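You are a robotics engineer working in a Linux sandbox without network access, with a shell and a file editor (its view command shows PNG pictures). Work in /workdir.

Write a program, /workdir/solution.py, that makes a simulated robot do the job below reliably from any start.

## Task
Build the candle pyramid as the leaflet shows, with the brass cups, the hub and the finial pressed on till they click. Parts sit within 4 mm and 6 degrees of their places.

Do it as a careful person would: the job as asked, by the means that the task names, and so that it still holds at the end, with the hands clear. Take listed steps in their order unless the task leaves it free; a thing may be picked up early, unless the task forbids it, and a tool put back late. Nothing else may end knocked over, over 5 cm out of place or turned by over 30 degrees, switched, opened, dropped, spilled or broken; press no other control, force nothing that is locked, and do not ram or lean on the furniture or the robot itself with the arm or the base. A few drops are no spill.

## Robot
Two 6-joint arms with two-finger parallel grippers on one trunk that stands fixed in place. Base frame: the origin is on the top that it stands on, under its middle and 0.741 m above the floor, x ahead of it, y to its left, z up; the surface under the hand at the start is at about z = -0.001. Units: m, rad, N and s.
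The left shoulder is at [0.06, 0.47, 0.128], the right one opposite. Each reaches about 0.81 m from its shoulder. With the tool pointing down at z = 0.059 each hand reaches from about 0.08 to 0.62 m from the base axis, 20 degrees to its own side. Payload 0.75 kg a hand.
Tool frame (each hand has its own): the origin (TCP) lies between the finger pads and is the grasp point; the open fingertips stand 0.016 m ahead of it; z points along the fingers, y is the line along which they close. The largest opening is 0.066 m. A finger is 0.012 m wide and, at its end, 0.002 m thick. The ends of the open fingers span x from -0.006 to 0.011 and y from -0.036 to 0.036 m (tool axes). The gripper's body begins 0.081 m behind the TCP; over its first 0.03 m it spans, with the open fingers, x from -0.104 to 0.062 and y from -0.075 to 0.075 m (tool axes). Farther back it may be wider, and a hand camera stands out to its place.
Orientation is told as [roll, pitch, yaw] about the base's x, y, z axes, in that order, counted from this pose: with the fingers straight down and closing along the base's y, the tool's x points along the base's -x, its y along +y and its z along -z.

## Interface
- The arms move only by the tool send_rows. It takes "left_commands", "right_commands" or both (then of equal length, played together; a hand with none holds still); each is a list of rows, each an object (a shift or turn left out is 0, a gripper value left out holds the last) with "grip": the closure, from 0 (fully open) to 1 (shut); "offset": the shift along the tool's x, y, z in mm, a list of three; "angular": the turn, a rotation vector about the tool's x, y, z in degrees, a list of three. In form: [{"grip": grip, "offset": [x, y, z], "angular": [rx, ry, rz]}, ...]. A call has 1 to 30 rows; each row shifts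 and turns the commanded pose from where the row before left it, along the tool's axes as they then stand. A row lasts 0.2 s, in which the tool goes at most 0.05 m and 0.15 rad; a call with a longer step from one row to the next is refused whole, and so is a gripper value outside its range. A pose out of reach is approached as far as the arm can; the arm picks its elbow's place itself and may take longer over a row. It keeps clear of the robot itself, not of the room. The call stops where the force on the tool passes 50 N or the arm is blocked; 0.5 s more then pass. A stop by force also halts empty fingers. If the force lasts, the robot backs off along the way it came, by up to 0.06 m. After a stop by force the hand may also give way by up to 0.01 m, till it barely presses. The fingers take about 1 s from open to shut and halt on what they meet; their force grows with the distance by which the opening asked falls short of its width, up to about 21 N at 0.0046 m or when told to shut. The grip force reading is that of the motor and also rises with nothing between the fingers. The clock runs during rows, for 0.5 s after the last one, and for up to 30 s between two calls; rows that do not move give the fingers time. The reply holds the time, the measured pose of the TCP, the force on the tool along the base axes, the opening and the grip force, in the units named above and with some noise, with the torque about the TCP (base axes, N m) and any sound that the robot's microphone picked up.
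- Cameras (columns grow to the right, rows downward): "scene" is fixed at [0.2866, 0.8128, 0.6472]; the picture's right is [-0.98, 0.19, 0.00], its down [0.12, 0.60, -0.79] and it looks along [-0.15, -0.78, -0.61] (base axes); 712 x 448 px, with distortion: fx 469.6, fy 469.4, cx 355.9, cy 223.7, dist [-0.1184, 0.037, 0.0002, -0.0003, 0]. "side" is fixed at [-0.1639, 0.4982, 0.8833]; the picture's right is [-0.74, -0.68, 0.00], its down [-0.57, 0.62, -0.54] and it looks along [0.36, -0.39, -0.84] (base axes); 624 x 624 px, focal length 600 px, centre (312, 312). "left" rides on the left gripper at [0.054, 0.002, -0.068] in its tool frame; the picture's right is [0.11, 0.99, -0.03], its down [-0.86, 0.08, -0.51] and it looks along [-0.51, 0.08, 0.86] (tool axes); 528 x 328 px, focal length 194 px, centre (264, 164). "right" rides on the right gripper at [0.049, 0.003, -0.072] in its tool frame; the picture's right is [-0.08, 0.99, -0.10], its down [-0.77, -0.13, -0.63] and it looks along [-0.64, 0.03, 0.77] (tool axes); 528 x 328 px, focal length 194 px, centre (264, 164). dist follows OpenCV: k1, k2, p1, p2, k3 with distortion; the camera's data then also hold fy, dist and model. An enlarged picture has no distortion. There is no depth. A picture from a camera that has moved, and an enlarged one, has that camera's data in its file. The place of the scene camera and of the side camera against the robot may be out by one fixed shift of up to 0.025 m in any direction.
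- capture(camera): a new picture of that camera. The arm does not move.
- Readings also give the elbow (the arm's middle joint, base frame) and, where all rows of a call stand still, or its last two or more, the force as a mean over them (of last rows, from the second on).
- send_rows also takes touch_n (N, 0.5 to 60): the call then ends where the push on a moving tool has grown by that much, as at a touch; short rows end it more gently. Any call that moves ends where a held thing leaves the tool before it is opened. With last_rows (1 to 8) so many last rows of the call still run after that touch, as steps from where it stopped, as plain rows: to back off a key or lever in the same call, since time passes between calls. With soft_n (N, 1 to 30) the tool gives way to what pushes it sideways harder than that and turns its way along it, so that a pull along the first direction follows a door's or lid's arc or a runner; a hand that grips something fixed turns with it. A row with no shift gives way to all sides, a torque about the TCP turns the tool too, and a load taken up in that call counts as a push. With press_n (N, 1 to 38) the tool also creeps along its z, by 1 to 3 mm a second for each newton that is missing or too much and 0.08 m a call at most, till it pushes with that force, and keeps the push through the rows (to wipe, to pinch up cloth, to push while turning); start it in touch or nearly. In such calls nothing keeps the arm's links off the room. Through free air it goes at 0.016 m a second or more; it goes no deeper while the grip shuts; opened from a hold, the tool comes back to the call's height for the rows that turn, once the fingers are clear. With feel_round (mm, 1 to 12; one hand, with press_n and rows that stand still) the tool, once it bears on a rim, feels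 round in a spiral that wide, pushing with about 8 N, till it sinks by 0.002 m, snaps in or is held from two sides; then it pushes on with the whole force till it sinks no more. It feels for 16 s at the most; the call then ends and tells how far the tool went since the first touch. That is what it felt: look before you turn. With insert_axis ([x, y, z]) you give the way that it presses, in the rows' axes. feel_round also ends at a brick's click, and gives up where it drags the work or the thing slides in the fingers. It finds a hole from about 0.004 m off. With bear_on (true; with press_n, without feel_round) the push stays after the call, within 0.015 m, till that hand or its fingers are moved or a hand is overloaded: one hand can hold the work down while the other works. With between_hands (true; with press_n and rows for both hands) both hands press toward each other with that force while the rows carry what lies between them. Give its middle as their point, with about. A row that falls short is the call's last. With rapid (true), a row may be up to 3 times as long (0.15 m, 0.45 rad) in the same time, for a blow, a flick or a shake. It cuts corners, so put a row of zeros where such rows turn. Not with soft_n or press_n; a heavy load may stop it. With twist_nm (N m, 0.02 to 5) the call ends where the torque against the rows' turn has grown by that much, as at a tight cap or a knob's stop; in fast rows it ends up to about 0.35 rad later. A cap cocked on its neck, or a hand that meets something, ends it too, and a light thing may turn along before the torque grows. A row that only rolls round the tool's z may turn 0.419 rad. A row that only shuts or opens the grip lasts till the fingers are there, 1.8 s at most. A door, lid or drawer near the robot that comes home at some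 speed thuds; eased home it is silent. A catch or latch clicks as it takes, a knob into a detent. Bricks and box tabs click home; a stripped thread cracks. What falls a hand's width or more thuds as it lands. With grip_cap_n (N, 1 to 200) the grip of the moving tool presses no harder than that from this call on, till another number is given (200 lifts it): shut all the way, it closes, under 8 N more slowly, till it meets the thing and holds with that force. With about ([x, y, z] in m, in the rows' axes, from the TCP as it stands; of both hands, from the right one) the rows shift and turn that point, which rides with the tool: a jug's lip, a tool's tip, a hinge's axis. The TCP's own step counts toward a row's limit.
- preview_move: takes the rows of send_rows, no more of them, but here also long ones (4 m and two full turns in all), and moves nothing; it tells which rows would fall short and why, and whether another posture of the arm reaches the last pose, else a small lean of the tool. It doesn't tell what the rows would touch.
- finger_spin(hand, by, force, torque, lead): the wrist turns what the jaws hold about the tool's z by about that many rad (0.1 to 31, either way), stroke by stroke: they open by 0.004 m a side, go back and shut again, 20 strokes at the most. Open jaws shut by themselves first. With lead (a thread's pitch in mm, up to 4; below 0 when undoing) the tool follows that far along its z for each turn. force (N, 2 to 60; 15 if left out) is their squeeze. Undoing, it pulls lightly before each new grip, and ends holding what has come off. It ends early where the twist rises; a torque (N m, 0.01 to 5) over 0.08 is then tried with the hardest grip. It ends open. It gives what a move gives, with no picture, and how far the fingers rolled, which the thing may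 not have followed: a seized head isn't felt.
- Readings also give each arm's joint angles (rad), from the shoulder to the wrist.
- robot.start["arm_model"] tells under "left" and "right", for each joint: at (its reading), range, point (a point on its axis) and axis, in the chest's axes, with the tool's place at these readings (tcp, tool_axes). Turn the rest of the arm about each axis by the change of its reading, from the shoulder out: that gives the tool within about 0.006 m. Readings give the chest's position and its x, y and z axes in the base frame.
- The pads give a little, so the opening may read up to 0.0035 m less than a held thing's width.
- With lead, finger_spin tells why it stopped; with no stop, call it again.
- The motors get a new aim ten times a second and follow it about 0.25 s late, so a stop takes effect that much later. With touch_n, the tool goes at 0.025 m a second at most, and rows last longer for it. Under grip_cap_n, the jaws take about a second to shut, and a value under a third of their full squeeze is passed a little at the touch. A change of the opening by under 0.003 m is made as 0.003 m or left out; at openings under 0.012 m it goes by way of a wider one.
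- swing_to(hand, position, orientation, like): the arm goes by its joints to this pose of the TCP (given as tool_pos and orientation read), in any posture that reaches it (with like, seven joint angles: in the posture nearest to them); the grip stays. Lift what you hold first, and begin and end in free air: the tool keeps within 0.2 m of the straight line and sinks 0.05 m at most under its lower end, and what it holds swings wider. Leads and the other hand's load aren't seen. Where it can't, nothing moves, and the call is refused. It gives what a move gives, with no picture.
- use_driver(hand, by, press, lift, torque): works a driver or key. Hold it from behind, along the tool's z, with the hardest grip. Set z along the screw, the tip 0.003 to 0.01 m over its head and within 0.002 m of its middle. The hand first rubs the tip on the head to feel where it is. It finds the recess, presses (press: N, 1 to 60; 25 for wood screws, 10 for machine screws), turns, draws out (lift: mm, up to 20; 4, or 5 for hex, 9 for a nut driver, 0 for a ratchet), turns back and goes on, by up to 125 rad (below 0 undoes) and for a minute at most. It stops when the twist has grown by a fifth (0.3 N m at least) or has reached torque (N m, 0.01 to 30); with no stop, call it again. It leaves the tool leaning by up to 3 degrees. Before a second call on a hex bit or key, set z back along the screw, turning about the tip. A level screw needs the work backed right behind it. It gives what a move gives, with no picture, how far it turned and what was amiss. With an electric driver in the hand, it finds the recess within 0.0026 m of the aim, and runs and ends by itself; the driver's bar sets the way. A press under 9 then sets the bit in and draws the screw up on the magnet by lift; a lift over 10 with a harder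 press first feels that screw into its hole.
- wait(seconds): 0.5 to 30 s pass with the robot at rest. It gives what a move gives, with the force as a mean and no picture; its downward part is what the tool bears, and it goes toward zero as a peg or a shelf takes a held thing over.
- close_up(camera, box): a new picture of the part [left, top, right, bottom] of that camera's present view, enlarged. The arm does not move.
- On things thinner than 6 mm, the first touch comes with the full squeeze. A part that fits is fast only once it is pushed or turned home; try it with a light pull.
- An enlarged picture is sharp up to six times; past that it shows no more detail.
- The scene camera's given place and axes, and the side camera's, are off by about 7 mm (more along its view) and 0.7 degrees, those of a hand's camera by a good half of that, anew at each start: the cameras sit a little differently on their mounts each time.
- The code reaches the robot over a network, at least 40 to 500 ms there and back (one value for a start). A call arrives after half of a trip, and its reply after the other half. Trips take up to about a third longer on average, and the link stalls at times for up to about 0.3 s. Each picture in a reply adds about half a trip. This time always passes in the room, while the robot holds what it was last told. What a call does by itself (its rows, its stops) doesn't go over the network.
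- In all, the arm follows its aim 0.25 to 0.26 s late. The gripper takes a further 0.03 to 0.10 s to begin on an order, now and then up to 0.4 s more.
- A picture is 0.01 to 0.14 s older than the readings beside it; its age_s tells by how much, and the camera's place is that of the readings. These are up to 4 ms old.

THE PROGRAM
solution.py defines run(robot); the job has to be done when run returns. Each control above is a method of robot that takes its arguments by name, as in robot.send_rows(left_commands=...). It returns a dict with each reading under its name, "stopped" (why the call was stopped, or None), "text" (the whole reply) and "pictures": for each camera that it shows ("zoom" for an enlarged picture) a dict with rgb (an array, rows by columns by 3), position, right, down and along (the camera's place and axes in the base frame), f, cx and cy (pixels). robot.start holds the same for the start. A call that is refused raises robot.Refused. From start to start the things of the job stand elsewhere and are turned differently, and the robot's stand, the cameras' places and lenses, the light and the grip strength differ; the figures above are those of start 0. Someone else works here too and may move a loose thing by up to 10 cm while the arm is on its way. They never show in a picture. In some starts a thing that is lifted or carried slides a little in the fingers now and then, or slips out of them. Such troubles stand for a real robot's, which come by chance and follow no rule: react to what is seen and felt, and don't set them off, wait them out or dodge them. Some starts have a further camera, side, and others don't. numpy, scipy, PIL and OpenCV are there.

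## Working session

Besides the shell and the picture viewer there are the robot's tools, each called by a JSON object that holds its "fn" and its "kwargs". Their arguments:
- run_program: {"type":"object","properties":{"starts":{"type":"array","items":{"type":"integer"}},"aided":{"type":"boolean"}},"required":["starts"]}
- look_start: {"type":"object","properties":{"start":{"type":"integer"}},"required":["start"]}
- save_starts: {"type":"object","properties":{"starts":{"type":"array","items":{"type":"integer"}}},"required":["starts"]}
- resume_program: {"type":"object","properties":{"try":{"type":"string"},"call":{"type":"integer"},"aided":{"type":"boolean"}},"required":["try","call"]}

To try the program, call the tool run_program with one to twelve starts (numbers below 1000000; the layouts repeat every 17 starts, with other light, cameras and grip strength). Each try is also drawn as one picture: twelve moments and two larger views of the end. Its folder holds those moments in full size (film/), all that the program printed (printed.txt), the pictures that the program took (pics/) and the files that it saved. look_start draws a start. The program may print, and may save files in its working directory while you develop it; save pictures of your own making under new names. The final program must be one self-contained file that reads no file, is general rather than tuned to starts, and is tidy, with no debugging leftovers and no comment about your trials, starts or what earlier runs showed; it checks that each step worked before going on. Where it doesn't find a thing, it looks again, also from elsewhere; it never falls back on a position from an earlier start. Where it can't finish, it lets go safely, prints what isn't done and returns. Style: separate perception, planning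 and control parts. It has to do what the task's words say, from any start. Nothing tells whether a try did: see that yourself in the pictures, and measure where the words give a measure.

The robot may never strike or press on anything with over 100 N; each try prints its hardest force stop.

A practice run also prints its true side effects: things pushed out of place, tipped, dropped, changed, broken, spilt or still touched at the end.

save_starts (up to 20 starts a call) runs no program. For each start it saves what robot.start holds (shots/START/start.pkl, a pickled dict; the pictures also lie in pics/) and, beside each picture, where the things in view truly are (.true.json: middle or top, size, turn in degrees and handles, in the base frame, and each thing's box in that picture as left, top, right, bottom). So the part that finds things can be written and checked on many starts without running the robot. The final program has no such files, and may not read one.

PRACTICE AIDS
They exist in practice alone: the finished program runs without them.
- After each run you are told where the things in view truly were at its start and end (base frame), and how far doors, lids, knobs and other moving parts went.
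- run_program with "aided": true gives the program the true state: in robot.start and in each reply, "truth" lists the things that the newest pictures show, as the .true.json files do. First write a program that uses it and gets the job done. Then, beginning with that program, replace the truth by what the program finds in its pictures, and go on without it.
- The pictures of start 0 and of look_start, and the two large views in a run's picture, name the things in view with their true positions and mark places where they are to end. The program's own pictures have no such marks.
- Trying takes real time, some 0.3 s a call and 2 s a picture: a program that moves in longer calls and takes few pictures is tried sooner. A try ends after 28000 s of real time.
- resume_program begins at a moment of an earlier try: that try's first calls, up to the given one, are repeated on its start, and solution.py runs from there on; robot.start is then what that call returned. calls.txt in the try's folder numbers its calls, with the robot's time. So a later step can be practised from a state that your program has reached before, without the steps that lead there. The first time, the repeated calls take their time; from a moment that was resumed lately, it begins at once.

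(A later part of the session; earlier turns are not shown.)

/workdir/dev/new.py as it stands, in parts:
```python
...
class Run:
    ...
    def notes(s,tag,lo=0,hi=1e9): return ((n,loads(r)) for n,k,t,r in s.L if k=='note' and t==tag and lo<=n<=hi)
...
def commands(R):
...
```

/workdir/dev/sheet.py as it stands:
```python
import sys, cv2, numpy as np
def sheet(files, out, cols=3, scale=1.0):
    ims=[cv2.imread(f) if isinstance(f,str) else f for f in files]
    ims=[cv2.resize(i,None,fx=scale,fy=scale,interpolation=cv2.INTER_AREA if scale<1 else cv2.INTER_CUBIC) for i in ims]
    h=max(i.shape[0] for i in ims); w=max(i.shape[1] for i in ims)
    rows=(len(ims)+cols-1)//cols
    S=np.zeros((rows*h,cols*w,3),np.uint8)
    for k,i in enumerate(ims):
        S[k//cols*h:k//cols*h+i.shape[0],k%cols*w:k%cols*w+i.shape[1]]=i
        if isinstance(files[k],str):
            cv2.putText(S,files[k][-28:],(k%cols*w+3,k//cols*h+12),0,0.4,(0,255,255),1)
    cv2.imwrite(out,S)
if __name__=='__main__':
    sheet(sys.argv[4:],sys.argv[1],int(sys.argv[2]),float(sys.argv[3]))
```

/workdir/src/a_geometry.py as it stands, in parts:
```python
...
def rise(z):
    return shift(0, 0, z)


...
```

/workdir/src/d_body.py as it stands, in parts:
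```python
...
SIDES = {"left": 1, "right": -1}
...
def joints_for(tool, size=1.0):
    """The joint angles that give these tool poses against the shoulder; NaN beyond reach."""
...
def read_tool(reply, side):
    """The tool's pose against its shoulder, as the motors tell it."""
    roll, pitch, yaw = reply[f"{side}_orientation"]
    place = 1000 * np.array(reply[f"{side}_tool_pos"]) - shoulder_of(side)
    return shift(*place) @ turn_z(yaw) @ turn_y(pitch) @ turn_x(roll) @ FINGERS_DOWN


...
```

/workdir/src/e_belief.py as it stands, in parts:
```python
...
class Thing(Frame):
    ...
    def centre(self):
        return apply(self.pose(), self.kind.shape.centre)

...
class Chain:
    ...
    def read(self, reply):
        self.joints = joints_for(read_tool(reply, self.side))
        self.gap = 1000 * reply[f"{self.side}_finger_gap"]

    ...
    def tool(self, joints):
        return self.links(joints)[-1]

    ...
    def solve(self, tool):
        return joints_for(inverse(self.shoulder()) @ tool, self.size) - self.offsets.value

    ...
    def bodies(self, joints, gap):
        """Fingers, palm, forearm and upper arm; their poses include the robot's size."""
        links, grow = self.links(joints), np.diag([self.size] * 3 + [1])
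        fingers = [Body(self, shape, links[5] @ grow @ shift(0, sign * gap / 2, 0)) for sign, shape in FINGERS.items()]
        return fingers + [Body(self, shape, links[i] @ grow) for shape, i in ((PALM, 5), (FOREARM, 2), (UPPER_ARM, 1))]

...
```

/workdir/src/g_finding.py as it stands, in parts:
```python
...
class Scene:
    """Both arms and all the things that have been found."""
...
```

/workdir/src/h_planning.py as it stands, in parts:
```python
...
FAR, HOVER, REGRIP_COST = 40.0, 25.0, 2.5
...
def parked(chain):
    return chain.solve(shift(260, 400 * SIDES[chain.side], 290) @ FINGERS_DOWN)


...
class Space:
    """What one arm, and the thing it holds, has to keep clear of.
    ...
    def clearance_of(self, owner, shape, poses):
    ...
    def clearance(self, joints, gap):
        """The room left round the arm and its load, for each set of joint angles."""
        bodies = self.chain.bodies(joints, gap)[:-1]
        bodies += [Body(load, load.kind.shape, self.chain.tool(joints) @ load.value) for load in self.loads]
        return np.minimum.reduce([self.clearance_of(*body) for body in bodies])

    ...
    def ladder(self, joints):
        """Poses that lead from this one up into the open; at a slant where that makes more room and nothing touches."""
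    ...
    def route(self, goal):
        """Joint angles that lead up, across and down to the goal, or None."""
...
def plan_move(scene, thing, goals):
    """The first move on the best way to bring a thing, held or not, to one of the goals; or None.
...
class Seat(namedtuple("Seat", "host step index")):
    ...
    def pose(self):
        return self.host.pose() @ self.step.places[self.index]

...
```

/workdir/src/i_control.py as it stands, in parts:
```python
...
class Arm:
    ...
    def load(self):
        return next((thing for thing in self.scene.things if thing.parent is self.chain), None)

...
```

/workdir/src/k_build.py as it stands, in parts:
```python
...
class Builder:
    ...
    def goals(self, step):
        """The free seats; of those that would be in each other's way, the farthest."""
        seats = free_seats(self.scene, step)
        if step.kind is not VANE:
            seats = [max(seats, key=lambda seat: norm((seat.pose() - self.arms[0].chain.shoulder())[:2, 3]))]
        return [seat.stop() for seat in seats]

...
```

```bash
cd /workdir && cat src/b_solids.py src/f_pictures.py
```

```text
# ======================================================================================
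# Solids. An edge sample is a row of point, tangent and the normals of the two faces that
# meet there.
# ======================================================================================

def ring_samples(centre, radius, first, second, step):
    count = max(12, int(2 * math.pi * radius / step))
    angles = np.arange(count) * 2 * math.pi / count
    out = np.stack([np.cos(angles), np.sin(angles), np.zeros(count)], 1)
    return np.hstack([centre + radius * out, np.cross(UP, out),
                      first[0] * out + first[1] * UP, second[0] * out + second[1] * UP])


def line_samples(a, b, first, second, step):
    points = spread(a, b, step)
    return np.hstack([points, np.tile(np.r_[unit(b - a), first, second], (len(points), 1))])


class Turned:
    """A round solid, given by its (radius, height) profile from the bottom up."""

    def __init__(self, profile, step=1.0):
        self.profile = np.array([(0, profile[0][1]), *profile, (0, profile[-1][1])], float)
        self.run = np.diff(self.profile, axis=0)
        normals = unit(self.run[:, ::-1] * [1, -1])
        self.edges = np.vstack([np.zeros((0, 12))] + [
            ring_samples(z * UP, r, below, above, step)
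            for (r, z), below, above in zip(self.profile[1:], normals, normals[1:])
            if r > 1 and below @ above < 0.85])
        self.flank = np.array([(*point, *n) for a, b, n in zip(self.profile, self.profile[1:], normals)
                               if n[0] > 0.2 for point in spread(a, b, step)])

    def outline(self, eye):
        x, y, height = eye
        r, z, out, climb = self.flank.T
        cosine = (r - climb / out * (height - z)) / (math.hypot(x, y) + 1e-9)
        r, z, out, climb, cosine = (np.tile(v[abs(cosine) < 1], 2) for v in (r, z, out, climb, cosine))
        angles = math.atan2(y, x) + np.arccos(cosine) * np.repeat([1, -1], len(r) // 2)
        c, s = np.cos(angles), np.sin(angles)
        sides = np.stack([r * c, r * s, z, -climb * c, -climb * s, out,
                          out * c, out * s, climb, out * c, out * s, climb], 1)
        return np.vstack([self.edges, sides])

    def hides(self, points, eye, margin):
        tall = self.run[:, 1] > 1e-6
        (r0, z0), (dr, dz) = self.profile[:-1][tall].T, self.run[tall].T
        ray = eye - points
        climb = np.where(abs(ray[:, 2:]) < 1e-6, 1e-6, ray[:, 2:])
        enter, leave = (z0 - margin - points[:, 2:]) / climb, (z0 + dz + margin - points[:, 2:]) / climb
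        low, high = np.maximum(np.minimum(enter, leave), 0), np.minimum(np.maximum(enter, leave), 1)
        radius, growth = r0 + margin + dr / dz * (points[:, 2:] - z0), dr / dz * climb
        a = (ray[:, :2] ** 2).sum(1)[:, None] - growth ** 2
        b = (ray[:, :2] * points[:, :2]).sum(1)[:, None] - radius * growth
        c = (points[:, :2] ** 2).sum(1)[:, None] - radius ** 2
        nearest = np.clip(-b / np.maximum(a, 1e-9), low, high)
        inside = np.minimum.reduce([(a * t + 2 * b) * t + c for t in (low, high, nearest)]) < 0
        return (inside & (low < high)).any(1)

    def distance(self, points):
        r, z = np.hypot(points[:, 0], points[:, 1]), points[:, 2]
        dr, dz = r[:, None] - self.profile[:-1, 0], z[:, None] - self.profile[:-1, 1]
        t = np.clip((dr * self.run[:, 0] + dz * self.run[:, 1]) / ((self.run ** 2).sum(1) + 1e-9), 0, 1)
        gap = np.sqrt(((dr - t * self.run[:, 0]) ** 2 + (dz - t * self.run[:, 1]) ** 2).min(1))
        inside = r < np.interp(z, self.profile[1:-1, 1], self.profile[1:-1, 0], -1, -1)
        return np.where(inside, -gap, gap)

    def skin(self, step):
        levels = [self.profile[1:-1]] + [spread(a, a + run, step) for a, run in zip(self.profile, self.run)
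                                         if norm(run) > step]
        return np.vstack([ring_samples(z * UP, r, (0, 0), (0, 0), step)[:, :3]
                          for r, z in np.vstack(levels)])


class Block:
    """A convex solid, given by its corners."""

    def __init__(self, corners, step=1.0):
        self.corners = np.array(corners, float)
        hull = ConvexHull(self.corners)
        self.triangles = self.corners[hull.simplices]
        self.faces = np.unique(hull.equations.round(5), axis=0)
        normals = hull.equations[:, :3]
        self.lines = [(*self.corners[np.delete(hull.simplices[i], k)], normals[i], normals[j])
                      for i, others in enumerate(hull.neighbors) for k, j in enumerate(others)
                      if j > i and normals[i] @ normals[j] < 0.9999]
        self.edges = np.vstack([line_samples(*line, step) for line in self.lines])

    def outline(self, eye):
        return self.edges

    def hides(self, points, eye, margin):
        height = points @ self.faces[:, :3].T + self.faces[:, 3] - margin
        slope = (eye - points) @ self.faces[:, :3].T
        slope[abs(slope) < 1e-9] = 1e-9
        crossing = -height / slope
        return np.where(slope < 0, crossing, 0).max(1, initial=0) < np.where(slope > 0, crossing, 1).min(1, initial=1)

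    def distance(self, points):
        return (points @ self.faces[:, :3].T + self.faces[:, 3]).max(1)

    def skin(self, step):
        rims = [spread(a, b, step) for a, b, _, _ in self.lines]
        faces = [spread(a, end, step) for a, b, c in self.triangles for end in spread(b, c, step)]
        return np.vstack([self.corners, thinned(np.vstack(rims + faces), step)])


def box(xs, ys, zs, step=1.0):
    return Block(lattice(xs, ys, zs), step)


def round_hole(x, y, z, radius, facing=1):
    return ring_samples(np.array([x, y, z], float), radius, (0, facing), (-1, 0), 0.8)


def square_hole(pose, half):
    corners = apply(pose, np.array([(1, 1, 0), (-1, 1, 0), (-1, -1, 0), (1, -1, 0)]) * float(half))
    return np.vstack([line_samples(a, b, UP, unit(pose[:3, 3] - (a + b) / 2), 0.8)[1:-1]
                      for a, b in zip(corners, np.roll(corners, -1, 0))])


RIM, CREASE, HOLE = range(3)


class Shape:
    """Solids and hole mouths that move as one. `bulk` takes up room but is not looked for."""

    def __init__(self, solids, holes=(), bulk=(), grain=5.0):
        self.solids, self.volumes, self.grain = solids, [*solids, *bulk], grain
        self.holes = np.vstack([np.zeros((0, 12)), *holes])
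        self.skin = np.vstack([solid.skin(grain) for solid in self.volumes])
        self.centre = (self.skin.min(0) + self.skin.max(0)) / 2
        self.extent = self.skin.max(0) - self.centre
        self.radius = norm(self.skin - self.centre, axis=1).max()

    def distance(self, points):
        return np.minimum.reduce([solid.distance(points) for solid in self.volumes])

    def hides(self, points, eye, margin):
        """Which of the points the shape hides from the eye."""
        hidden = np.zeros(len(points), bool)
        ray, offset = eye - points, self.centre - points
        t = np.clip((ray * offset).sum(1) / (ray ** 2).sum(1), 0, 1)
        near = np.flatnonzero(norm(offset - t[:, None] * ray, axis=1) < self.radius + margin + 1)
        if len(near):
            for solid in self.solids:
                hidden[near] |= solid.hides(points[near], eye, margin)
        return hidden

    def edges(self, eye, spacing):
        """The edges seen from the eye, no denser than the angle `spacing`.

        Gives their points, the normals of their planes of sight and their sorts.
        """
        rows = np.vstack([solid.outline(eye) for solid in self.solids] + [self.holes])
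        sight = unit(eye - rows[:, :3])
        first, second = (sight * rows[:, 6:9]).sum(1), (sight * rows[:, 9:]).sum(1)
        sharp = (rows[:, 6:9] * rows[:, 9:]).sum(1) < 0.85
        sorts = np.where(np.minimum(first, second) > 1e-4, CREASE, RIM)
        sorts[len(rows) - len(self.holes):] = HOLE
        normals = np.cross(sight, rows[:, 3:6])
        seen = np.where(sorts == HOLE, first > 0.15, np.maximum(first, second) > -1e-4)
        seen &= (sorts != CREASE) | (sharp & (np.minimum(first, second) > 0.12))
        keep = np.flatnonzero(seen & (norm(normals, axis=1) > 0.1))
        keep = keep[first_in_cells(rows[keep, :3], spacing * norm(eye - self.centre) / 2)]
        keep = keep[~self.hides(rows[keep, :3] + 0.3 * sight[keep], eye, -0.04)]
        keep = keep[np.argsort(sorts[keep] == CREASE, kind="stable")]
        keep = keep[first_in_cells(sight[keep], spacing)]
        return rows[keep, :3], unit(normals[keep]), sorts[keep]


Body = namedtuple("Body", "owner shape pose")


# ======================================================================================
# Perception: matching a shape's edges to pictures.
# ======================================================================================

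DIRECTIONS = 12
DARK_LEVEL = 20


def contrast(change):
    """A change of colour, with hue counting for more than brightness."""
    mean = change.mean(-1, keepdims=True)
    return mean + 2.5 * (change - mean)


def ramp(values, low, high):
    return np.clip((values - low) / (high - low), 0, 1)


def balance(images):
    """Gains that undo a camera's tint and exposure. The bluest things in this room are the grey ones."""
    tones = np.log(np.vstack([cv2.resize(np.float32(image), (132, 82), interpolation=cv2.INTER_AREA).reshape(-1, 3)
                              for image in images]) + 1)
    brightness, yellow = tones.mean(1, keepdims=True), tones[:, 1] - tones[:, 2]
    tint = np.median((tones - brightness)[yellow <= np.percentile(yellow, 30)], 0)
    return np.float32(130 * np.exp(-tint - np.percentile(brightness, 80)))


class View:
    """What a hand camera takes in, with the arms in a given posture."""

    def __init__(self, chain, posture, lens):
        self.chain, self.posture = chain, posture
        self.focal, self.centre = lens["f"], np.array([lens["cx"], lens["cy"]]) - 0.5
        self.size = np.array(np.shape(lens["rgb"])[1::-1])

    def pose(self):
        return self.chain.camera.pose(self.posture)

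    def project(self, points):
        local = apply(inverse(self.pose()), points)
        return local[..., :2] / np.maximum(local[..., 2:], 1) * self.focal + self.centre

    def robot_screens(self):
        return [body for chain, stance in self.posture.items()
                for body in chain.bodies(*stance)[:2 if chain is self.chain else None]]

    def shows(self, points, screens):
        """Which of the points are in the picture and not hidden by the robot or these bodies."""
        pixels, eye = self.project(points), self.pose()[:3, 3]
        shown = ((pixels > 3) & (pixels < self.size - 4)).all(1)
        for _, shape, pose in screens + self.robot_screens():
            into = inverse(pose)
            shown[shown] = ~shape.hides(apply(into, points[shown]), apply(into, eye), 0.3)
        return shown


class Picture(View):
    def __init__(self, chain, posture, data):
        super().__init__(chain, posture, data)
        self.raw = cv2.GaussianBlur(np.float32(data["rgb"]), (0, 0), 0.7)
        self.ridge_maps = {}

    @cached_property
    def image(self):
        return self.raw * self.chain.gain

    @cached_property
    def edge_maps(self):
        """How strong an edge each pixel shows, for each direction."""
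        tone = np.log(self.image + DARK_LEVEL)
        gx, gy = contrast(cv2.Sobel(tone, -1, 1, 0) / 8), contrast(cv2.Sobel(tone, -1, 0, 1) / 8)
        xx, xy, yy = (gx * gx).mean(2), (gx * gy).mean(2), (gy * gy).mean(2)
        maps = []
        for i in range(DIRECTIONS):
            c, s = math.cos(i * math.pi / DIRECTIONS), math.sin(i * math.pi / DIRECTIONS)
            across = c * c * xx + 2 * c * s * xy + s * s * yy
            energy = np.maximum(across - 5 * (xx + yy - across), 0)
            maps.append(np.uint8(255 * energy / (energy + 0.045 ** 2)))
        return maps

    def ridges(self, tolerance):
        """The edge maps, widened by this many pixels."""
        if tolerance not in self.ridge_maps:
            width = 2 * tolerance + 1
            self.ridge_maps[tolerance] = np.array([
                cv2.blur(cv2.dilate(layer, np.ones((width, width))), (width, width)) for layer in self.edge_maps])
        return self.ridge_maps[tolerance]

    def crossings(self, pixels, normals, reach):
        """The edges met along each normal: their offsets, and their strengths from 0 to 1."""
        steps = np.arange(-reach - 1.5, reach + 1.6, 0.5)
        line = pixels[:, None] + steps[:, None] * normals[:, None]
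        aside = 1.5 * normals[:, None, ::-1] * [1, -1]
        lines = [cv2.remap(self.image, np.float32(line + side * aside), None, cv2.INTER_CUBIC,
                           borderMode=cv2.BORDER_REPLICATE) for side in (-1, 0, 1)]
        profile = sum(lines) / 3
        level = cv2.blur(profile, (13, 1))[:, 1:-1] + DARK_LEVEL
        change = profile[:, 2:] - profile[:, :-2]
        across = (contrast(change / level) ** 2).mean(2)
        along = (contrast((lines[2] - lines[0])[:, 1:-1] / (3 * level)) ** 2).mean(2)
        steepness = norm(contrast(change), axis=2)
        before, here, after = steepness[:, :-2], steepness[:, 1:-1], steepness[:, 2:]
        energy = np.maximum(across - 3 * along, 0)[:, 1:-1] * ((here >= before) & (here > after))
        offsets = steps[2:-2] + np.clip(0.25 * (before - after) / np.minimum(before - 2 * here + after, -1e-6), -1, 1)
        return offsets, energy / (energy + 0.03 ** 2)

    def colour_map(self, colour):
        """How much each pixel has this colour, and how much it tells about it."""
        red, green, blue = np.moveaxis(np.log(self.image + 5), 2, 0)
        warm, reddish = ramp(red - green, 0.05, 0.12), ramp(red - 2 * green + blue, 0.3, 0.5)
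        glare = ramp(self.raw[..., 0], 225, 245)
        if colour == WARM:
            return warm * (1 - reddish), np.maximum(warm, 1 - 0.9 * glare)
        if colour == RED:
            return reddish, np.maximum(reddish, 1 - 0.9 * glare)
        pale = ramp(red - green, -0.12, -0.06)
        return pale * ramp(blue, math.log(160), math.log(200)) if colour == WHITE else pale, 1 - warm


class Outline:
    """The edges that a shape should show in a picture, and how a twist of the shape moves them."""

    def __init__(self, picture, shape, pose, screens, spacing):
        self.picture, self.seen = picture, inverse(picture.pose()) @ pose
        points, planes, sorts = shape.edges(inverse(self.seen)[:3, 3], spacing / picture.focal)
        shown = picture.shows(apply(pose, points), screens)
        points, self.sorts, axes = points[shown], sorts[shown], self.seen[:3, :3]
        local = apply(self.seen, points)
        rays, self.scales = local[:, :2] / local[:, 2:], picture.focal / local[:, 2]
        self.pixels = rays * picture.focal + picture.centre
        self.normals = unit(planes[shown] @ axes[:2].T)
        slope = (axes[:2] - rays[:, :, None] * axes[2]) * self.scales[:, None, None]
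        self.motion = np.concatenate([slope, np.cross(points[:, None], slope)], 2)
        self.across = (self.motion * self.normals[:, :, None]).sum(1)
        self.weights = np.where(self.sorts == CREASE, 0.3, 1.0)

    def scores(self, twists, tolerance):
        some = slice(None, None, len(self.pixels) // 150 + 1)
        moved = self.pixels[some, :, None] + self.motion[some] @ twists.T + 0.5
        column, row = (np.clip(moved[:, i], 0, self.picture.size[i] - 1).astype(int) for i in range(2))
        heading = np.arctan2(self.normals[some, 1], self.normals[some, 0])
        layer = np.round(heading * DIRECTIONS / math.pi).astype(int) % DIRECTIONS
        return some.step * self.weights[some] @ self.picture.ridges(tolerance)[layer[:, None], row, column] / 255


def search(outlines, covariance):
    """The twist, drawn from this covariance, that lays the outlines best on the pictures' edges."""
    root = np.linalg.cholesky(covariance + doubt(0.01, 0.01))
    across = np.vstack([outline.across for outline in outlines]) @ root
    grip, total = across.T @ across / len(across), sum(outline.weights.sum() for outline in outlines)
    draws = np.vstack([np.zeros(6), dice.normal(size=(1500, 6))])
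    for tolerance in [t for t in (16, 8, 4) if t < math.sqrt(np.trace(grip)) / 2] + [2, 2, 1]:
        scores = sum(outline.scores(draws @ root.T, tolerance) for outline in outlines) / total
        best = draws[np.argsort(0.004 * (draws ** 2).sum(1) - scores)[:20]]
        scatter = np.linalg.cholesky(inverse(3 * np.eye(6) + 3 * grip / tolerance ** 2))
        draws = np.vstack([best, np.repeat(best, 30, 0) + dice.normal(size=(600, 6)) @ scatter.T])
    return root @ draws[0]


Match = namedtuple("Match", "outline information pull found count")


def snap(outlines, covariance, origin, reach):
    """Draws the outlines onto the nearest edges. Gives the twist and each picture's match."""
    crossings = [outline.picture.crossings(outline.pixels, outline.normals, reach) for outline in outlines]
    stiffness, twist = inverse(covariance + doubt(0.01, 0.01)), np.zeros(6)
    for slack in np.geomspace(reach, max(1.0, reach / 3), 5):
        matches = []
        for outline, (offsets, strengths) in zip(outlines, crossings):
            misses = (offsets - (outline.across @ twist)[:, None]) / np.hypot(slack, 0.2 * outline.scales)[:, None]
            support = strengths / (1 + misses ** 2) ** 2
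            chosen = np.arange(len(support)), support.argmax(1)
            weights = support[chosen] * min(0.5, 15 / len(support)) / (0.4 ** 2 + (0.2 * outline.scales) ** 2)
            found = outline.weights @ (strengths / (1 + misses ** 4)).max(1)
            matches.append(Match(outline, (outline.across.T * weights) @ outline.across,
                                 (outline.across.T * weights) @ offsets[chosen], found, outline.weights.sum()))
        twist = np.linalg.solve(stiffness + sum(match.information for match in matches),
                                stiffness @ origin + sum(match.pull for match in matches))
    return twist, matches


def outlines_of(shape, pose, pictures, screens, spacing=2.0):
    outlines = [Outline(picture, shape, pose, screens, spacing) for picture in pictures]
    return [outline for outline in outlines if outline.weights.sum() >= 10]


def fit(shape, guess, covariance, pictures, screens):
    """The pose near the guess at which the shape matches the pictures, and the matches."""
    pose, matches = guess, []
    for share in (1.0, 0.15):
        outlines = outlines_of(shape, pose, pictures, screens, 3.0)
        if outlines:
            pose = pose @ nudge(search(outlines, share * covariance))
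    for reach in (4, 2.5):
        outlines = outlines_of(shape, pose, pictures, screens)
        twist, matches = snap(outlines, covariance, twist_of(inverse(pose) @ guess), reach)
        pose = pose @ nudge(twist)
    return pose, matches


def quality(matches):
    """The share of the expected edges that the pictures show."""
    return sum(match.found for match in matches) / (sum(match.count for match in matches) + 3)


def sighting_of(thing, match):
    rows = np.linalg.cholesky(match.information + inverse(doubt(1000, 1000))).T
    return Sighting(thing, match.outline.picture, match.outline.seen, rows, np.linalg.solve(rows.T, match.pull))
```

```bash
cd /workdir/dev && cat > d29.py <<'EOF'
from new import *
R=Run('021_start29')
for n,k,t,r in R.L:
    if k=='note':continue
    print(n,k,{h:(joints_for(read_tool(r,h)).round(2),np.round(r[h+'_tool_pos'],3)) for h in SIDES}, r.get('stopped'))
    print(r['left_joint angles'],r['right_joint angles'])
st=R.L[0][3]
for p in st['pictures'].values():p['rgb']=np.zeros((328,528,3),'u1')+100
S=Scene(st)
for c in S.chains:c.read(R.L[-1][3])
for c in S.chains:
    sp=Space(S,c);print(c.side,sp.clearance(c.joints[None],c.gap),sp.ladder(c.joints)[1],sp.ladder(parked(c))[1])
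    for b in c.bodies(c.joints[None],c.gap)[:-1]: print(sp.clearance_of(*b))
EOF
python d29.py
```

```text
0 start {'left': (array([-1., nan, nan, nan, nan, nan]), array([0.35, 0.02, 0.2 ])), 'right': (array([0.57, 0.01, 1.4 , 0.  , 1.75, 0.57]), array([ 0.36, -0.28,  0.28]))} None
[0.997, 0.901, 0.0, 0.215, 0.002, 2.051, 0.986] [0.565, 0.012, 0.0, 1.396, 0.002, 1.752, 0.565]
1 swing_to {'left': (array([-1., nan, nan, nan, nan, nan]), array([0.35, 0.02, 0.2 ])), 'right': (array([0.57, 0.01, 1.4 , 0.  , 1.75, 0.57]), array([ 0.36, -0.28,  0.28]))} None
[0.997, 0.894, 0.0, 0.222, 0.002, 2.051, 0.986] [0.565, 0.012, 0.0, 1.396, 0.002, 1.754, 0.565]
2 send_rows {'left': (array([-1., nan, nan, nan, nan, nan]), array([0.35, 0.02, 0.2 ])), 'right': (array([ 0.34, -0.46,  1.8 , -0.  ,  1.8 ,  0.34]), array([ 0.26, -0.4 ,  0.29]))} None
[0.997, 0.894, 0.0, 0.222, 0.002, 2.051, 0.986] [0.342, -0.459, 0.0, 1.805, 0.0, 1.798, 0.339]Traceback (most recent call last):
  File "/workdir/dev/d29.py", line 12, in <module>
    sp=Space(S,c);print(c.side,sp.clearance(c.joints[None],c.gap),sp.ladder(c.joints)[1],sp.ladder(parked(c))[1])
                                                                  ~~~~~~~~~^^^^^^^^^^
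  File "/workdir/src/h_planning.py", line 79, in ladder
    best = next((i for i in order[:4] if self.passable(rungs[-1], ways[i], min(5.0, rooms[-1] - 2))), None)
  File "/workdir/src/h_planning.py", line 79, in <genexpr>
    best = next((i for i in order[:4] if self.passable(rungs[-1], ways[i], min(5.0, rooms[-1] - 2))), None)
                                         ~~~~~~~~~~~~~^^^^^^^^^^^^^^^^^^^^^^^^^^^^^^^^^^^^^^^^^^^^^
  File "/workdir/src/h_planning.py", line 67, in passable
    path = np.linspace(a, b, int(travel(a, b) / 14) + 2)
                             ~~~^^^^^^^^^^^^^^^^^^^
ValueError: cannot convert float NaN to integer
```

View /workdir/runs/021_start29/film.png

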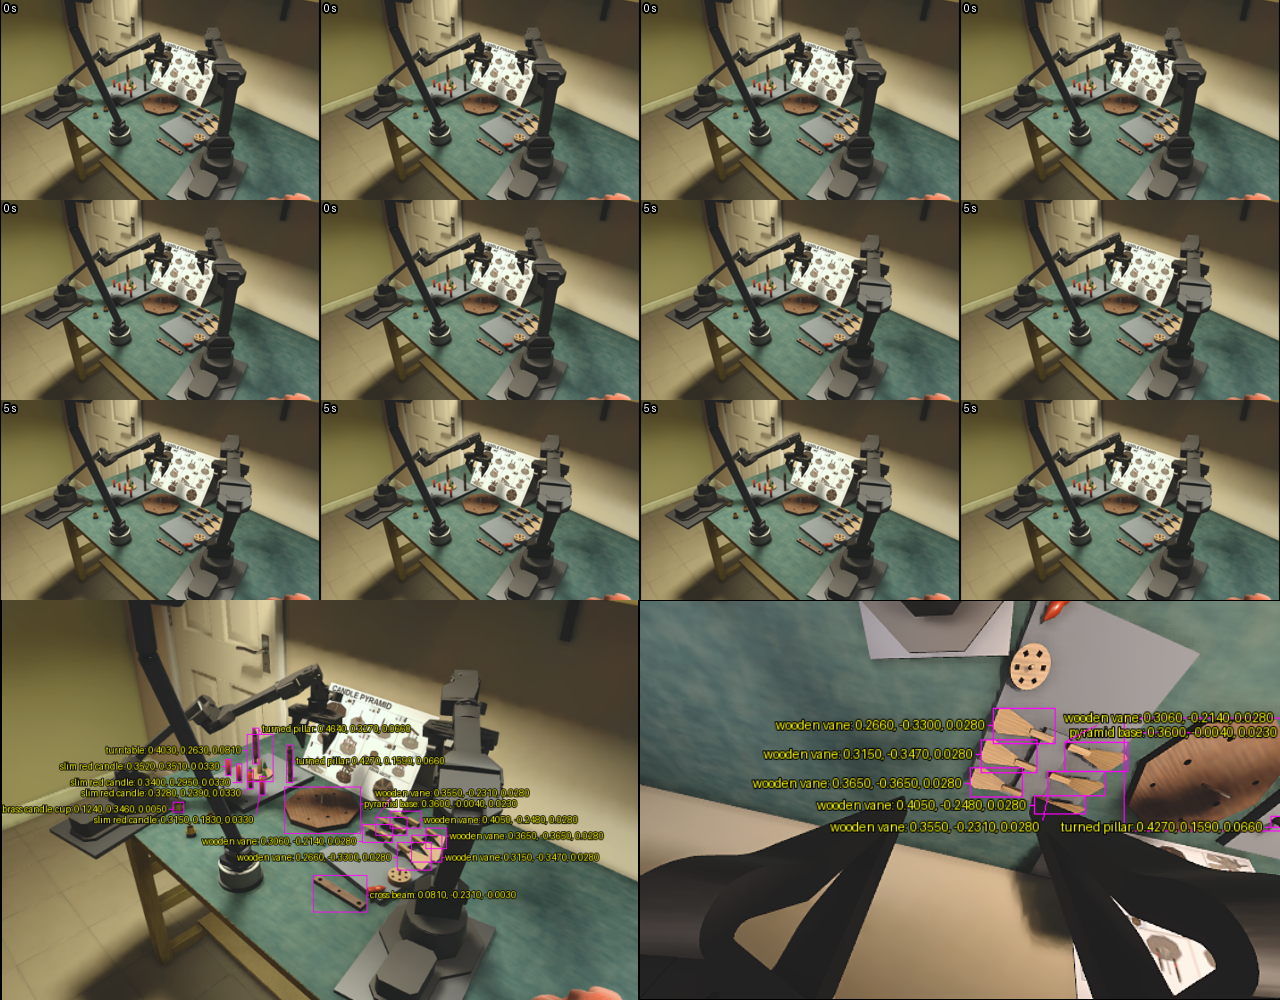

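```bash
cd /workdir/dev && cat > d0.py <<'EOF'
from new import *
import glob
for f in sorted(glob.glob('../shots/*/start.pkl'),key=lambda x:int(x.split('/')[2])):
    r=pickle.load(open(f,'rb'));print(f.split('/')[2],np.round(r['left_tool_pos'],2),np.round(r['left_joint angles'],2)[[0,1,3]],np.round(r['right_tool_pos'],2),np.round(r['right_joint angles'],2)[[0,1,3]])
for f in sorted(glob.glob('../runs/021*/log.pkl')):
    r=pickle.load(open(f,'rb'))[3];print(f.split('/')[2],np.round(r['left_tool_pos'],2),np.round(r['left_joint angles'],2)[[0,1,3]],np.round(r['right_tool_pos'],2),np.round(r['right_joint angles'],2)[[0,1,3]])
EOF
python d0.py; for s in 21 31; do echo == $s; grep -n -e Trying -e Giving -e PLAN ../runs/021_start$s/debug.txt | tail -32 | cut -c1-130; done
```

```text
0 [0.34 0.11 0.26] [0.92 0.4  0.91] [ 0.32 -0.14  0.27] [0.9  0.25 1.12]
1 [0.35 0.05 0.21] [0.97 0.61 0.73] [ 0.3  -0.19  0.26] [0.87 0.04 1.41]
2 [0.34 0.11 0.23] [0.92 0.37 1.05] [ 0.37 -0.19  0.21] [0.73 0.2  1.38]
3 [0.35 0.04 0.2 ] [0.98 0.69 0.6 ] [ 0.32 -0.27  0.28] [ 0.65 -0.09  1.5 ]
4 [0.36 0.22 0.21] [0.7  0.12 1.49] [ 0.34 -0.1   0.23] [0.92 0.38 1.04]
5 [0.33 0.12 0.21] [0.91 0.32 1.19] [ 0.31 -0.17  0.26] [0.88 0.13 1.29]
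6 [0.33 0.11 0.21] [0.92 0.34 1.18] [ 0.32 -0.14  0.26] [0.89 0.24 1.16]
7 [0.35 0.05 0.21] [0.97 0.64 0.68] [ 0.33 -0.37  0.25] [ 0.36 -0.21  1.73]
8 [0.29 0.03 0.26] [1.1  0.65 0.49] [ 0.29 -0.3   0.31] [ 0.63 -0.19  1.51]
9 [0.39 0.15 0.2 ] [0.77 0.35 1.18] [ 0.31 -0.17  0.25] [0.88 0.14 1.32]
10 [0.34 0.1  0.21] [0.92 0.37 1.12] [ 0.36 -0.21  0.21] [0.71 0.15 1.44]
11 [0.35 0.04 0.2 ] [0.98 0.68 0.63] [ 0.35 -0.23  0.21] [0.7  0.08 1.55]
12 [0.35 0.04 0.2 ] [0.98 0.7  0.6 ] [ 0.44 -0.33  0.21] [0.35 0.16 1.44]
13 [0.34 0.08 0.21] [0.94 0.45 0.99] [ 0.28 -0.21  0.28] [ 0.86 -0.02  1.44]
14 [0.33 0.11 0.2 ] [0.92 0.33 1.22] [ 0.37 -0.19  0.2 ] [0.73 0.21 1.38]
15 [0.34 0.09 0.21] [0.93 0.42 1.04] [ 0.35 -0.22  0.21] [0.7  0.09 1.52]
16 [0.34 0.11 0.21] [0.92 0.36 1.14] [ 0.36 -0.2   0.21] [0.72 0.17 1.4 ]
021_start17 [0.37 0.2  0.21] [0.73 0.2  1.36] [ 0.33 -0.13  0.24] [0.9  0.28 1.14]
021_start21 [0.3  0.19 0.24] [0.87 0.06 1.46] [ 0.34 -0.1   0.24] [0.92 0.38 1.  ]
021_start23 [0.34 0.1  0.2 ] [0.93 0.39 1.1 ] [ 0.31 -0.16  0.23] [0.88 0.16 1.36]
021_start25 [0.29 0.01 0.2 ] [1.11 0.61 0.75] [ 0.27 -0.23  0.32] [ 0.85 -0.08  1.33]
021_start26 [0.34 0.1  0.2 ] [0.93 0.4  1.1 ] [ 0.32 -0.15  0.2 ] [0.89 0.2  1.4 ]
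021_start27 [0.33 0.13 0.21] [0.9  0.27 1.28] [ 0.31 -0.17  0.23] [0.88 0.12 1.41]
021_start28 [0.35 0.06 0.2 ] [0.96 0.58 0.8 ] [ 0.27 -0.22  0.31] [ 0.86 -0.06  1.36]
021_start29 [0.35 0.02 0.2 ] [1.   0.9  0.22] [ 0.36 -0.28  0.28] [0.56 0.01 1.4 ]
021_start30 [0.34 0.09 0.21] [0.93 0.42 1.05] [ 0.3  -0.18  0.26] [0.87 0.08 1.36]
021_start31 [0.33 0.11 0.2 ] [0.92 0.34 1.2 ] [ 0.32 -0.15  0.2 ] [0.89 0.2  1.4 ]
021_start32 [0.34 0.08 0.21] [0.94 0.47 0.96] [ 0.35 -0.23  0.25] [0.69 0.07 1.43]
021_start33 [0.33 0.13 0.24] [0.9  0.29 1.16] [ 0.33 -0.13  0.21] [0.9  0.25 1.29]
== 21
39: PLAN 153 turntable left (0, 100) lean 0/0 seat [399. 103.  22.]
49: PLAN 168 turntable left (0, 100) lean 0/0 seat [399. 103.  22.]
81: PLAN 205 pillar left (0, 122) lean 0/0 seat [419.  46.   4.]
91: PLAN 219 pillar left (0, 122) lean 0/0 seat [419.  46.   4.]
115: PLAN 249 pillar left (0, 122) lean 0/0 seat [378. 159.   4.]
125: PLAN 263 pillar left (0, 122) lean 0/0 seat [378. 159.   4.]
147: PLAN 291 beam left (22, 8.5) lean 0/0 seat [399. 103. 131.]
158: PLAN 308 beam left (22, 8.5) lean 0/0 seat [399. 103. 131.]
196: PLAN 350 cup left (0, 23) lean 9/10 seat [471.  69.   7.]
205: PLAN 363 cup left (0, 23) lean 10/10 seat [471.  69.   7.]
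272: PLAN 441 cup left (0, 23) lean 9/9 seat [365.  30.   7.]
273:Trying again, as the left arm finds no free way.
275: PLAN 456 cup left (0, 23) lean 9/9 seat [365.  30.   7.]
276:Trying again, as the left arm finds no free way.
278: PLAN 472 cup left (0, 23) lean 10/10 seat [365.  30.   7.]
279:Trying again, as the left arm finds no free way.
281: PLAN 488 cup left (0, 23.5) lean 20/20 seat [365.  30.   7.]
282:Trying again, as the left arm finds no free way.
284: PLAN 500 cup left (0, 23) lean 20/20 seat [365.  30.   7.]
285:Trying again, as the left arm finds no free way.
287: PLAN 512 cup left (0, 23) lean 30/29 seat [365.  30.   7.]
288:Trying again, as the left arm finds no free way.
290: PLAN 523 cup left (0, 23.5) lean 10/10 seat [365.  30.   7.]
291:Trying again, as the left arm finds no free way.
293: PLAN 535 cup left (0, 23) lean 10/10 seat [365.  30.   7.]
294:Trying again, as the left arm finds no free way.
296: PLAN 545 cup left (0, 23) lean 29/29 seat [365.  30.   7.]
305: PLAN 558 cup left (0, 23) lean 29/30 seat [365.  30.   7.]
372:Trying again, as the cup does not go in.
376: PLAN 641 cup left (0, 23) lean 0/28 seat [365.  31.   7.]
446:Giving up, as the cup does not go in. Not done: cup, candle, hub, vane, finial.
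== 31
39: PLAN 156 turntable left (0, 100) lean 0/0 seat [257.  34.  22.]
48: PLAN 170 turntable left (0, 100) lean 0/0 seat [258.  34.  22.]
78: PLAN 207 pillar left (0, 122) lean 0/0 seat [248. -25.   4.]
88: PLAN 221 pillar left (0, 122) lean 0/0 seat [248. -25.   4.]
107: PLAN 245 pillar left (0, 122) lean 0/0 seat [267.  94.   4.]
116: PLAN 258 pillar left (0, 122) lean 0/0 seat [267.  94.   4.]
138: PLAN 293 beam right (22, 8.5) lean 0/0 seat [257.  34. 131.]
147: PLAN 307 beam right (22, 8.5) lean 0/0 seat [257.  34. 131.]
184: PLAN 350 cup left (0, 23) lean 19/19 seat [305. -29.   7.]
194: PLAN 364 cup left (0, 23) lean 20/20 seat [305. -29.   7.]
220: PLAN 403 cup left (0, 23) lean 20/19 seat [194. -12.   8.]
221:Trying again, as the left arm finds no free way.
223: PLAN 408 cup left (0, 23) lean 20/19 seat [194. -12.   8.]
224:Trying again, as the left arm finds no free way.
226: PLAN 415 cup left (0, 23) lean 19/20 seat [194. -12.   8.]
227:Trying again, as the left arm finds no free way.
229: PLAN 420 cup left (0, 23) lean 30/29 seat [194. -12.   8.]
230:Trying again, as the left arm finds no free way.
232: PLAN 430 cup left (0, 23) lean 20/20 seat [194. -12.   8.]
233:Trying again, as the left arm finds no free way.
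235: PLAN 434 cup left (0, 23) lean 30/30 seat [194. -12.   8.]
236:Trying again, as the left arm finds no free way.
238: PLAN 443 cup left (0, 23) lean 30/30 seat [194. -12.   8.]
239:Trying again, as the left arm finds no free way.
241: PLAN 467 cup left (0, 23.5) lean 20/20 seat [194. -12.   8.]
242:Trying again, as the left arm finds no free way.
244: PLAN 477 cup left (0, 23) lean 20/20 seat [194. -12.   8.]
245:Trying again, as the left arm finds no free way.
247: PLAN 487 cup left (0, 23) lean 20/19 seat [194. -12.   8.]
248:Giving up, as the left arm finds no free way. Not done: cup, candle, hub, vane, finial.
```

```bash
cd /workdir/dev && cat > d1.py <<'EOF'
from new import *
R=Run(sys.argv[1]);n=int(sys.argv[2])
(m,(B,part,step)),=list(R.notes('plan',n,n))
print('part',part.pose()[:3,3])
for t in B.scene.things: print(t.kind.name,t.centre().round(),end='; ')
print()
for n_,h,c,j,r in commands(R):
    if n<n_<=n+int(sys.argv[3]): print(n_,h,'cmd',c,'err',((j-c)*1000).round(),np.round(r[h+'_tool_pos'],3),r['text'][:0])
mv=plan_move(B.scene,part,B.goals(step));c=mv.chain
g=c.solve(rise(HOVER)@part.pose()@mv.hold);print('goal',g,c.tool(g)[:3,3],c.tool(g)[:3,2])
S=Space(B.scene,c)
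for j in (g,c.joints):
    d,rooms=S.ladder(j);print(np.array(rooms),c.tool(np.array(d))[:,:3,3].round().tolist())
    for b in c.bodies(j[None],c.gap)[:-1]: print(S.clearance_of(*b),end='')
    print()
print(S.route(g))
EOF
python d1.py 021_start21 441 12; python d1.py 021_start31 403 5
```

```text
part [ 84.15 370.48  -1.5 ]
base [399. 102.  33.]; leaflet [648.  44. 142.]; vane tray [ 362. -194.   17.]; candle tray [437. 372.   8.]; turntable [399. 103.  94.]; vane [ 378. -132.   35.]; vane [ 430. -256.   36.]; vane [ 483. -257.   36.]; vane [ 485. -133.   35.]; vane [ 431. -132.   35.]; vane [ 377. -256.   36.]; hub [ 319. -186.   35.]; beam [399. 103. 137.]; pillar [419.  46.  74.]; pillar [378. 159.  74.]; candle [393. 408.  41.]; candle [375. 294.  41.]; candle [384. 351.  40.]; candle [401. 466.  41.]; finial [ 266. -309.   25.]; cup [470.  69.  21.]; cup [ 84. 370.  12.]; cup [240. 398.  12.]; cup [268. 482.  13.]; 
442 left cmd [-1.14 -0.06  2.4  -0.24  1.31 -2.38] err [ 2.  8.  8.  1. -4. -0.] [0.09 0.31 0.05] 
443 left cmd [-1.61 -0.53  2.68  0.12  1.08 -2.5 ] err [  69.   29. -129.  -60.  160.   43.] [0.08 0.33 0.08] 
444 left cmd [-1.54 -0.51  2.55  0.06  1.24 -2.46] err [ 1.  2. 11. -0. -1.  1.] [0.08 0.33 0.08] 
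445 left cmd [-1.61 -0.53  2.68  0.12  1.08 -2.5 ] err [  37.   -5. -118.  -36.  155.   30.] [0.07 0.33 0.09] 
446 left cmd [-1.58 -0.54  2.56  0.09  1.24 -2.47] err [ 1.  3. 10. -1. -1.  1.] [0.08 0.33 0.09] 
447 left cmd [-1.45 -0.06  2.39 -0.11  1.35 -1.77] err [-4.  2. 13.  0. -2. -5.] [0.06 0.31 0.05] 
449 left cmd [-1.46 -0.07  2.39 -0.11  1.34 -1.77] err [-0. 10.  5.  1. -2. -3.] [0.06 0.31 0.05] 
450 left cmd [-0.96 -0.13  2.48 -0.2   1.29  1.74] err [-12.  13.  -2.   4.  -2. -86.] [0.11 0.33 0.05] 
451 left cmd [-0.95 -0.12  2.48 -0.2   1.3   1.77] err [ -17.    3.   -2.    5.   -2. -124.] [0.11 0.33 0.05] 
452 left cmd [-0.97 -0.12  2.47 -0.2   1.3   1.65] err [ 0.  8.  7.  1. -4.  0.] [0.11 0.33 0.05] 
453 left cmd [-0.95 -0.11  2.48 -0.2   1.29  1.77] err [ -18.   -5.   -2.    5.   -2. -109.] [0.11 0.33 0.05] 
goal [-1.61 -0.52  2.69  0.12  1.08 -2.5 ] [ 84.62 370.9   58.7 ] [ 0.12  0.12 -0.98]
[ 2.44 14.11 18.79 19.3  25.   40.   40.   40.  ] [[85.0, 371.0, 59.0], [85.0, 361.0, 70.0], [85.0, 361.0, 95.0], [85.0, 361.0, 125.0], [85.0, 361.0, 165.0], [85.0, 361.0, 205.0], [85.0, 361.0, 255.0], [85.0, 361.0, 305.0]]
[2.44][29.62][10.64][40.]
[20.92 35.92 40.   40.   40.   40.   40.   40.  ] [[92.0, 335.0, 58.0], [92.0, 335.0, 73.0], [92.0, 335.0, 98.0], [92.0, 335.0, 128.0], [92.0, 335.0, 168.0], [92.0, 335.0, 208.0], [92.0, 335.0, 258.0], [92.0, 335.0, 308.0]]
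[40.][20.92][40.][40.]
[array([-1.14, -0.05,  2.41, -0.24,  1.31, -2.38]), array([-1.61, -0.57,  2.58,  0.11,  1.23, -2.48]), array([-1.61, -0.51,  2.64,  0.12,  1.12, -2.49]), array([-1.61, -0.52,  2.69,  0.12,  1.08, -2.5 ])]
part [ 46.27 322.94  -0.51]
base [258.  35.  33.]; leaflet [536. -58. 136.]; vane tray [341. 289.  17.]; candle tray [ 231. -213.    9.]; turntable [258.  35.  94.]; vane [ 358. -262.   35.]; vane [ 252. -273.   36.]; vane [ 305. -267.   36.]; vane [ 345. -138.   35.]; vane [ 292. -144.   35.]; vane [ 240. -149.   36.]; hub [ 180. -268.   34.]; beam [258.  35. 138.]; pillar [249. -25.  74.]; pillar [267.  94.  74.]; candle [304. 382.  42.]; candle [296. 325.  41.]; candle [279. 210.  41.]; candle [288. 267.  42.]; finial [ 100. -332.   26.]; cup [304. -29.  21.]; cup [ 46. 323.  13.]; cup [ 98. 251.  13.]; cup [142. 374.  14.]; 
406 left cmd [-1.06 -0.11  2.46 -0.19  1.26 -2.08] err [-39. -73. -18. -50. -49. 238.] [0.1  0.29 0.06] 
407 left cmd [-1.05 -0.1   2.47 -0.19  1.23 -2.08] err [-41. -72. -17. -56. -52. 239.] [0.1  0.29 0.05] 
goal [-1.31 -0.33  2.62 -0.27  1.1   2.35] [ 47.67 322.46  59.12] [-0.33  0.09 -0.94]
[23.74 23.71 23.65 28.02 40.   40.   40.   40.  ] [[48.0, 322.0, 59.0], [48.0, 322.0, 74.0], [48.0, 322.0, 99.0], [48.0, 322.0, 129.0], [48.0, 322.0, 169.0], [48.0, 322.0, 209.0], [48.0, 322.0, 259.0], [48.0, 322.0, 309.0]]
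[27.81][27.43][23.74][40.]
[26.06 40.   40.   40.   40.   40.   40.   40.  ] [[73.0, 332.0, 60.0], [73.0, 332.0, 75.0], [73.0, 332.0, 100.0], [73.0, 332.0, 130.0], [73.0, 332.0, 170.0], [73.0, 332.0, 210.0], [73.0, 332.0, 260.0], [73.0, 332.0, 310.0]]
[26.06][40.][40.][40.]
None
```

```bash
cd /workdir/dev; grep -l preview_move ../runs/*/calls.txt | head; cat > d2.py <<'EOF'
from new import *
R=Run(sys.argv[1])
for n,k,t,r in R.L:
    if n in map(int,sys.argv[2:]) and k!='note': print(n,k,list(r.keys()));print(r['text'][:1500])
EOF
python d2.py 021_start21 443
```

```text
../runs/004_start0/calls.txt
443 send_rows ['stopped', 'text', 't', 'left_tool_pos', 'left_orientation', 'left_contact_force', 'left_torque', 'left_finger_gap', 'left_gripper_force', 'left_joint angles', 'left_elbow', 'left hand out of reach, approached as far as the arm can', 'right_tool_pos', 'right_orientation', 'right_contact_force', 'right_torque', 'right_finger_gap', 'right_gripper_force', 'right_joint angles', 'right_elbow', "left joints allow a turn about the tool's z of", 'chest position', 'chest axes', 'pictures']
t: 849.7
left_tool_pos: [0.0756, 0.3271, 0.0837]
left_orientation: [0.054, -0.155, 0.887]
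left_contact_force: [0.9, -2.2, 0.9]
left_torque: [0.06, 0.03, 0.0]
left_finger_gap: 0.0658
left_gripper_force: 0.0
left_joint angles: [1.545, -0.501, 0.0, 2.555, -0.063, 1.243, 2.459]
left_elbow: [0.0579, 0.562, 0.4199]
left hand out of reach, approached as far as the arm can: row 11 (row 11: the arm would meet the robot's body; short by 0.0 m and 0.052 rad)
right_tool_pos: [0.2399, -0.3706, 0.267]
right_orientation: [0.021, 0.005, -0.056]
right_contact_force: [2.4, 0.7, 1.0]
right_torque: [0.07, -0.01, -0.05]
right_finger_gap: 0.0659
right_gripper_force: 0.1
right_joint angles: [0.485, -0.501, 0.0, 1.915, 0.021, 1.723, 0.543]
right_elbow: [-0.0208, -0.5131, 0.4201]
left joints allow a turn about the tool's z of: [0.0, -0.524]
chest position: [-0.0, 0.0003, 0.1281]
chest axes: [[1.0, 0.0, 0.0], [0.0, 1.0, 0.0], [0.0, 0.0, 1.0]]
```

```bash
cd /workdir/dev && for s in 33 23; do echo == $s; grep -n -e Trying -e Giving -e DONE -e STOP -e SOUND ../runs/021_start$s/debug.txt | cut -c1-110; done
```

```text
== 33
77: DONE 201 turntable [ 0.   0.2 -0.1  0.8 -0.1 -0. ]
108: DONE 245 pillar [ 0.  -0.1  0.2 -0.  -0.  -0. ]
142: DONE 291 pillar [-0.1  0.  -0.1  0.2  0.1  0. ]
189: DONE 351 beam [-0.  -0.4  0.8  1.  -0.3  0.1]
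216:   SOUND 389 heard snap
220: DONE 393 cup [ 0.1  0.   0.3  0.1 -0.1  0. ]
247:   SOUND 431 heard snap
251: DONE 435 cup [-0.4 -0.4  0.3 -0.1 -0.3  0. ]
276:   SOUND 471 heard snap
280: DONE 475 cup [ 0.2 -0.3  0.8  0.1 -0.7 -0. ]
310:   SOUND 517 heard snap
314: DONE 521 cup [-1.2 -0.   0.4  0.1 -0.4  0. ]
348: DONE 570 candle [-0.2 -0.1 -1.3  0.1 -0.1  0. ]
380: DONE 616 candle [-0.2 -0.1 -0.2  0.2  0.1 -0. ]
414: DONE 665 candle [-0.1  0.3 -1.1 -0.8 -0.1  0. ]
446: DONE 711 candle [ 0.2  0.1 -0.1 -0.5 -0.  -0. ]
476:   SOUND 757 heard snap
480: DONE 761 hub [ 0.3  0.2 -0.1  0.2  0.3  0.2]
516: DONE 808 vane [ 0.3  0.   0.2 -0.2  3.6  0.4]
549: DONE 850 vane [ 0.6 -0.6  1.   1.2  3.  -1.4]
581: DONE 896 vane [ 0.1 -0.1  1.1 -0.8  2.7  1.7]
593:Trying again, as the right arm finds no free way.
596:Trying again, as the right arm finds no free way.
598:   STOP 927 stopped in row 13 (right hand): the held thing left the tool; the commanded pose is now the me
599:   SOUND 927 heard thud
600:Trying again, as stopped in row 13 (right hand): the held thing left the tool; the commanded pose is now t
604:Trying again, as there is no way to bring the vane to its place.
606:Trying again, as there is no way to bring the vane to its place.
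608:Trying again, as there is no way to bring the vane to its place.
610:Trying again, as there is no way to bring the vane to its place.
612:Trying again, as there is no way to bring the vane to its place.
614:Trying again, as there is no way to bring the vane to its place.
616:Giving up, as there is no way to bring the vane to its place. Not done: vane, finial.
== 23
80: DONE 204 turntable [ 0.2 -0.  -0.1 -0.1 -0.1 -0. ]
109: DONE 244 pillar [-0.1 -0.1 -0.4 -0.1 -0.3 -0. ]
137: DONE 283 pillar [ 0.2 -0.1  0.6 -0.   0.   0. ]
183: DONE 343 beam [ 0.  -0.   0.7  0.   0.   0.1]
215:   SOUND 391 heard snap
219: DONE 395 cup [-0.   0.   0.3 -0.2  0.3 -0. ]
270:   SOUND 459 heard snap
274: DONE 463 cup [ 1.1  0.1  0.4 -0.   0.5  0. ]
277:Trying again, as the left arm finds no free way.
280:Trying again, as the left arm finds no free way.
345:   SOUND 566 heard snap
349: DONE 570 cup [ 0.1  0.   0.3 -0.1  0.4  0. ]
393:   SOUND 635 heard snap
397: DONE 639 cup [-0.  -0.4  0.3  0.3 -0.   0. ]
401:Trying again, as the candle is not under the fingers.
405:Trying again, as the candle is not under the fingers.
409:Trying again, as the candle is not under the fingers.
440: DONE 719 candle [ 0.  -0.4 -1.3  0.  -0.1  0. ]
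475: DONE 769 candle [-0.1  0.2 -0.1 -0.2  0.6  0. ]
507: DONE 812 candle [ 0.1  0.  -0.3 -0.4 -0.  -0. ]
540: DONE 858 candle [ 0.1 -0.1 -0.4 -0.  -0.1  0. ]
576:   SOUND 908 heard snap
580: DONE 912 hub [-0.   0.5  0.8 -0.2 -0.  -1.6]
616: DONE 959 vane [ 0.2 -0.1 -0.1 -0.2  3.4  0.2]
650: DONE 1006 vane [-0.  -0.2  1.2 -0.3  2.8 -0.3]
681: DONE 1048 vane [0.8 0.2 0.7 0.4 2.9 0.2]
734: DONE 1132 vane [ 0.6 -0.1  0.4 -0.6  3.2 -0.2]
787: DONE 1216 vane [-0.1  0.2  0.7 -0.2  1.9 -0.7]
800:   SOUND 1242 heard pop
820:Trying again, as the hub is not where it should be.
828:Trying again, as the base is not to be seen.
834:Trying again, as the base is not to be seen.
840:Trying again, as the base is not to be seen.
846:Trying again, as the base is not to be seen.
901:Trying again, as the vane does not go in.
934:Trying again, as the vane does not go in.
959: DONE 1816 vane [-0.1  0.4  0.1 -0.4  1.6  0. ]
995:   SOUND 1877 heard snap
1000: DONE 1887 finial [-0.7 -0.2 -3.2  0.1 -0.7 -0. ]
```

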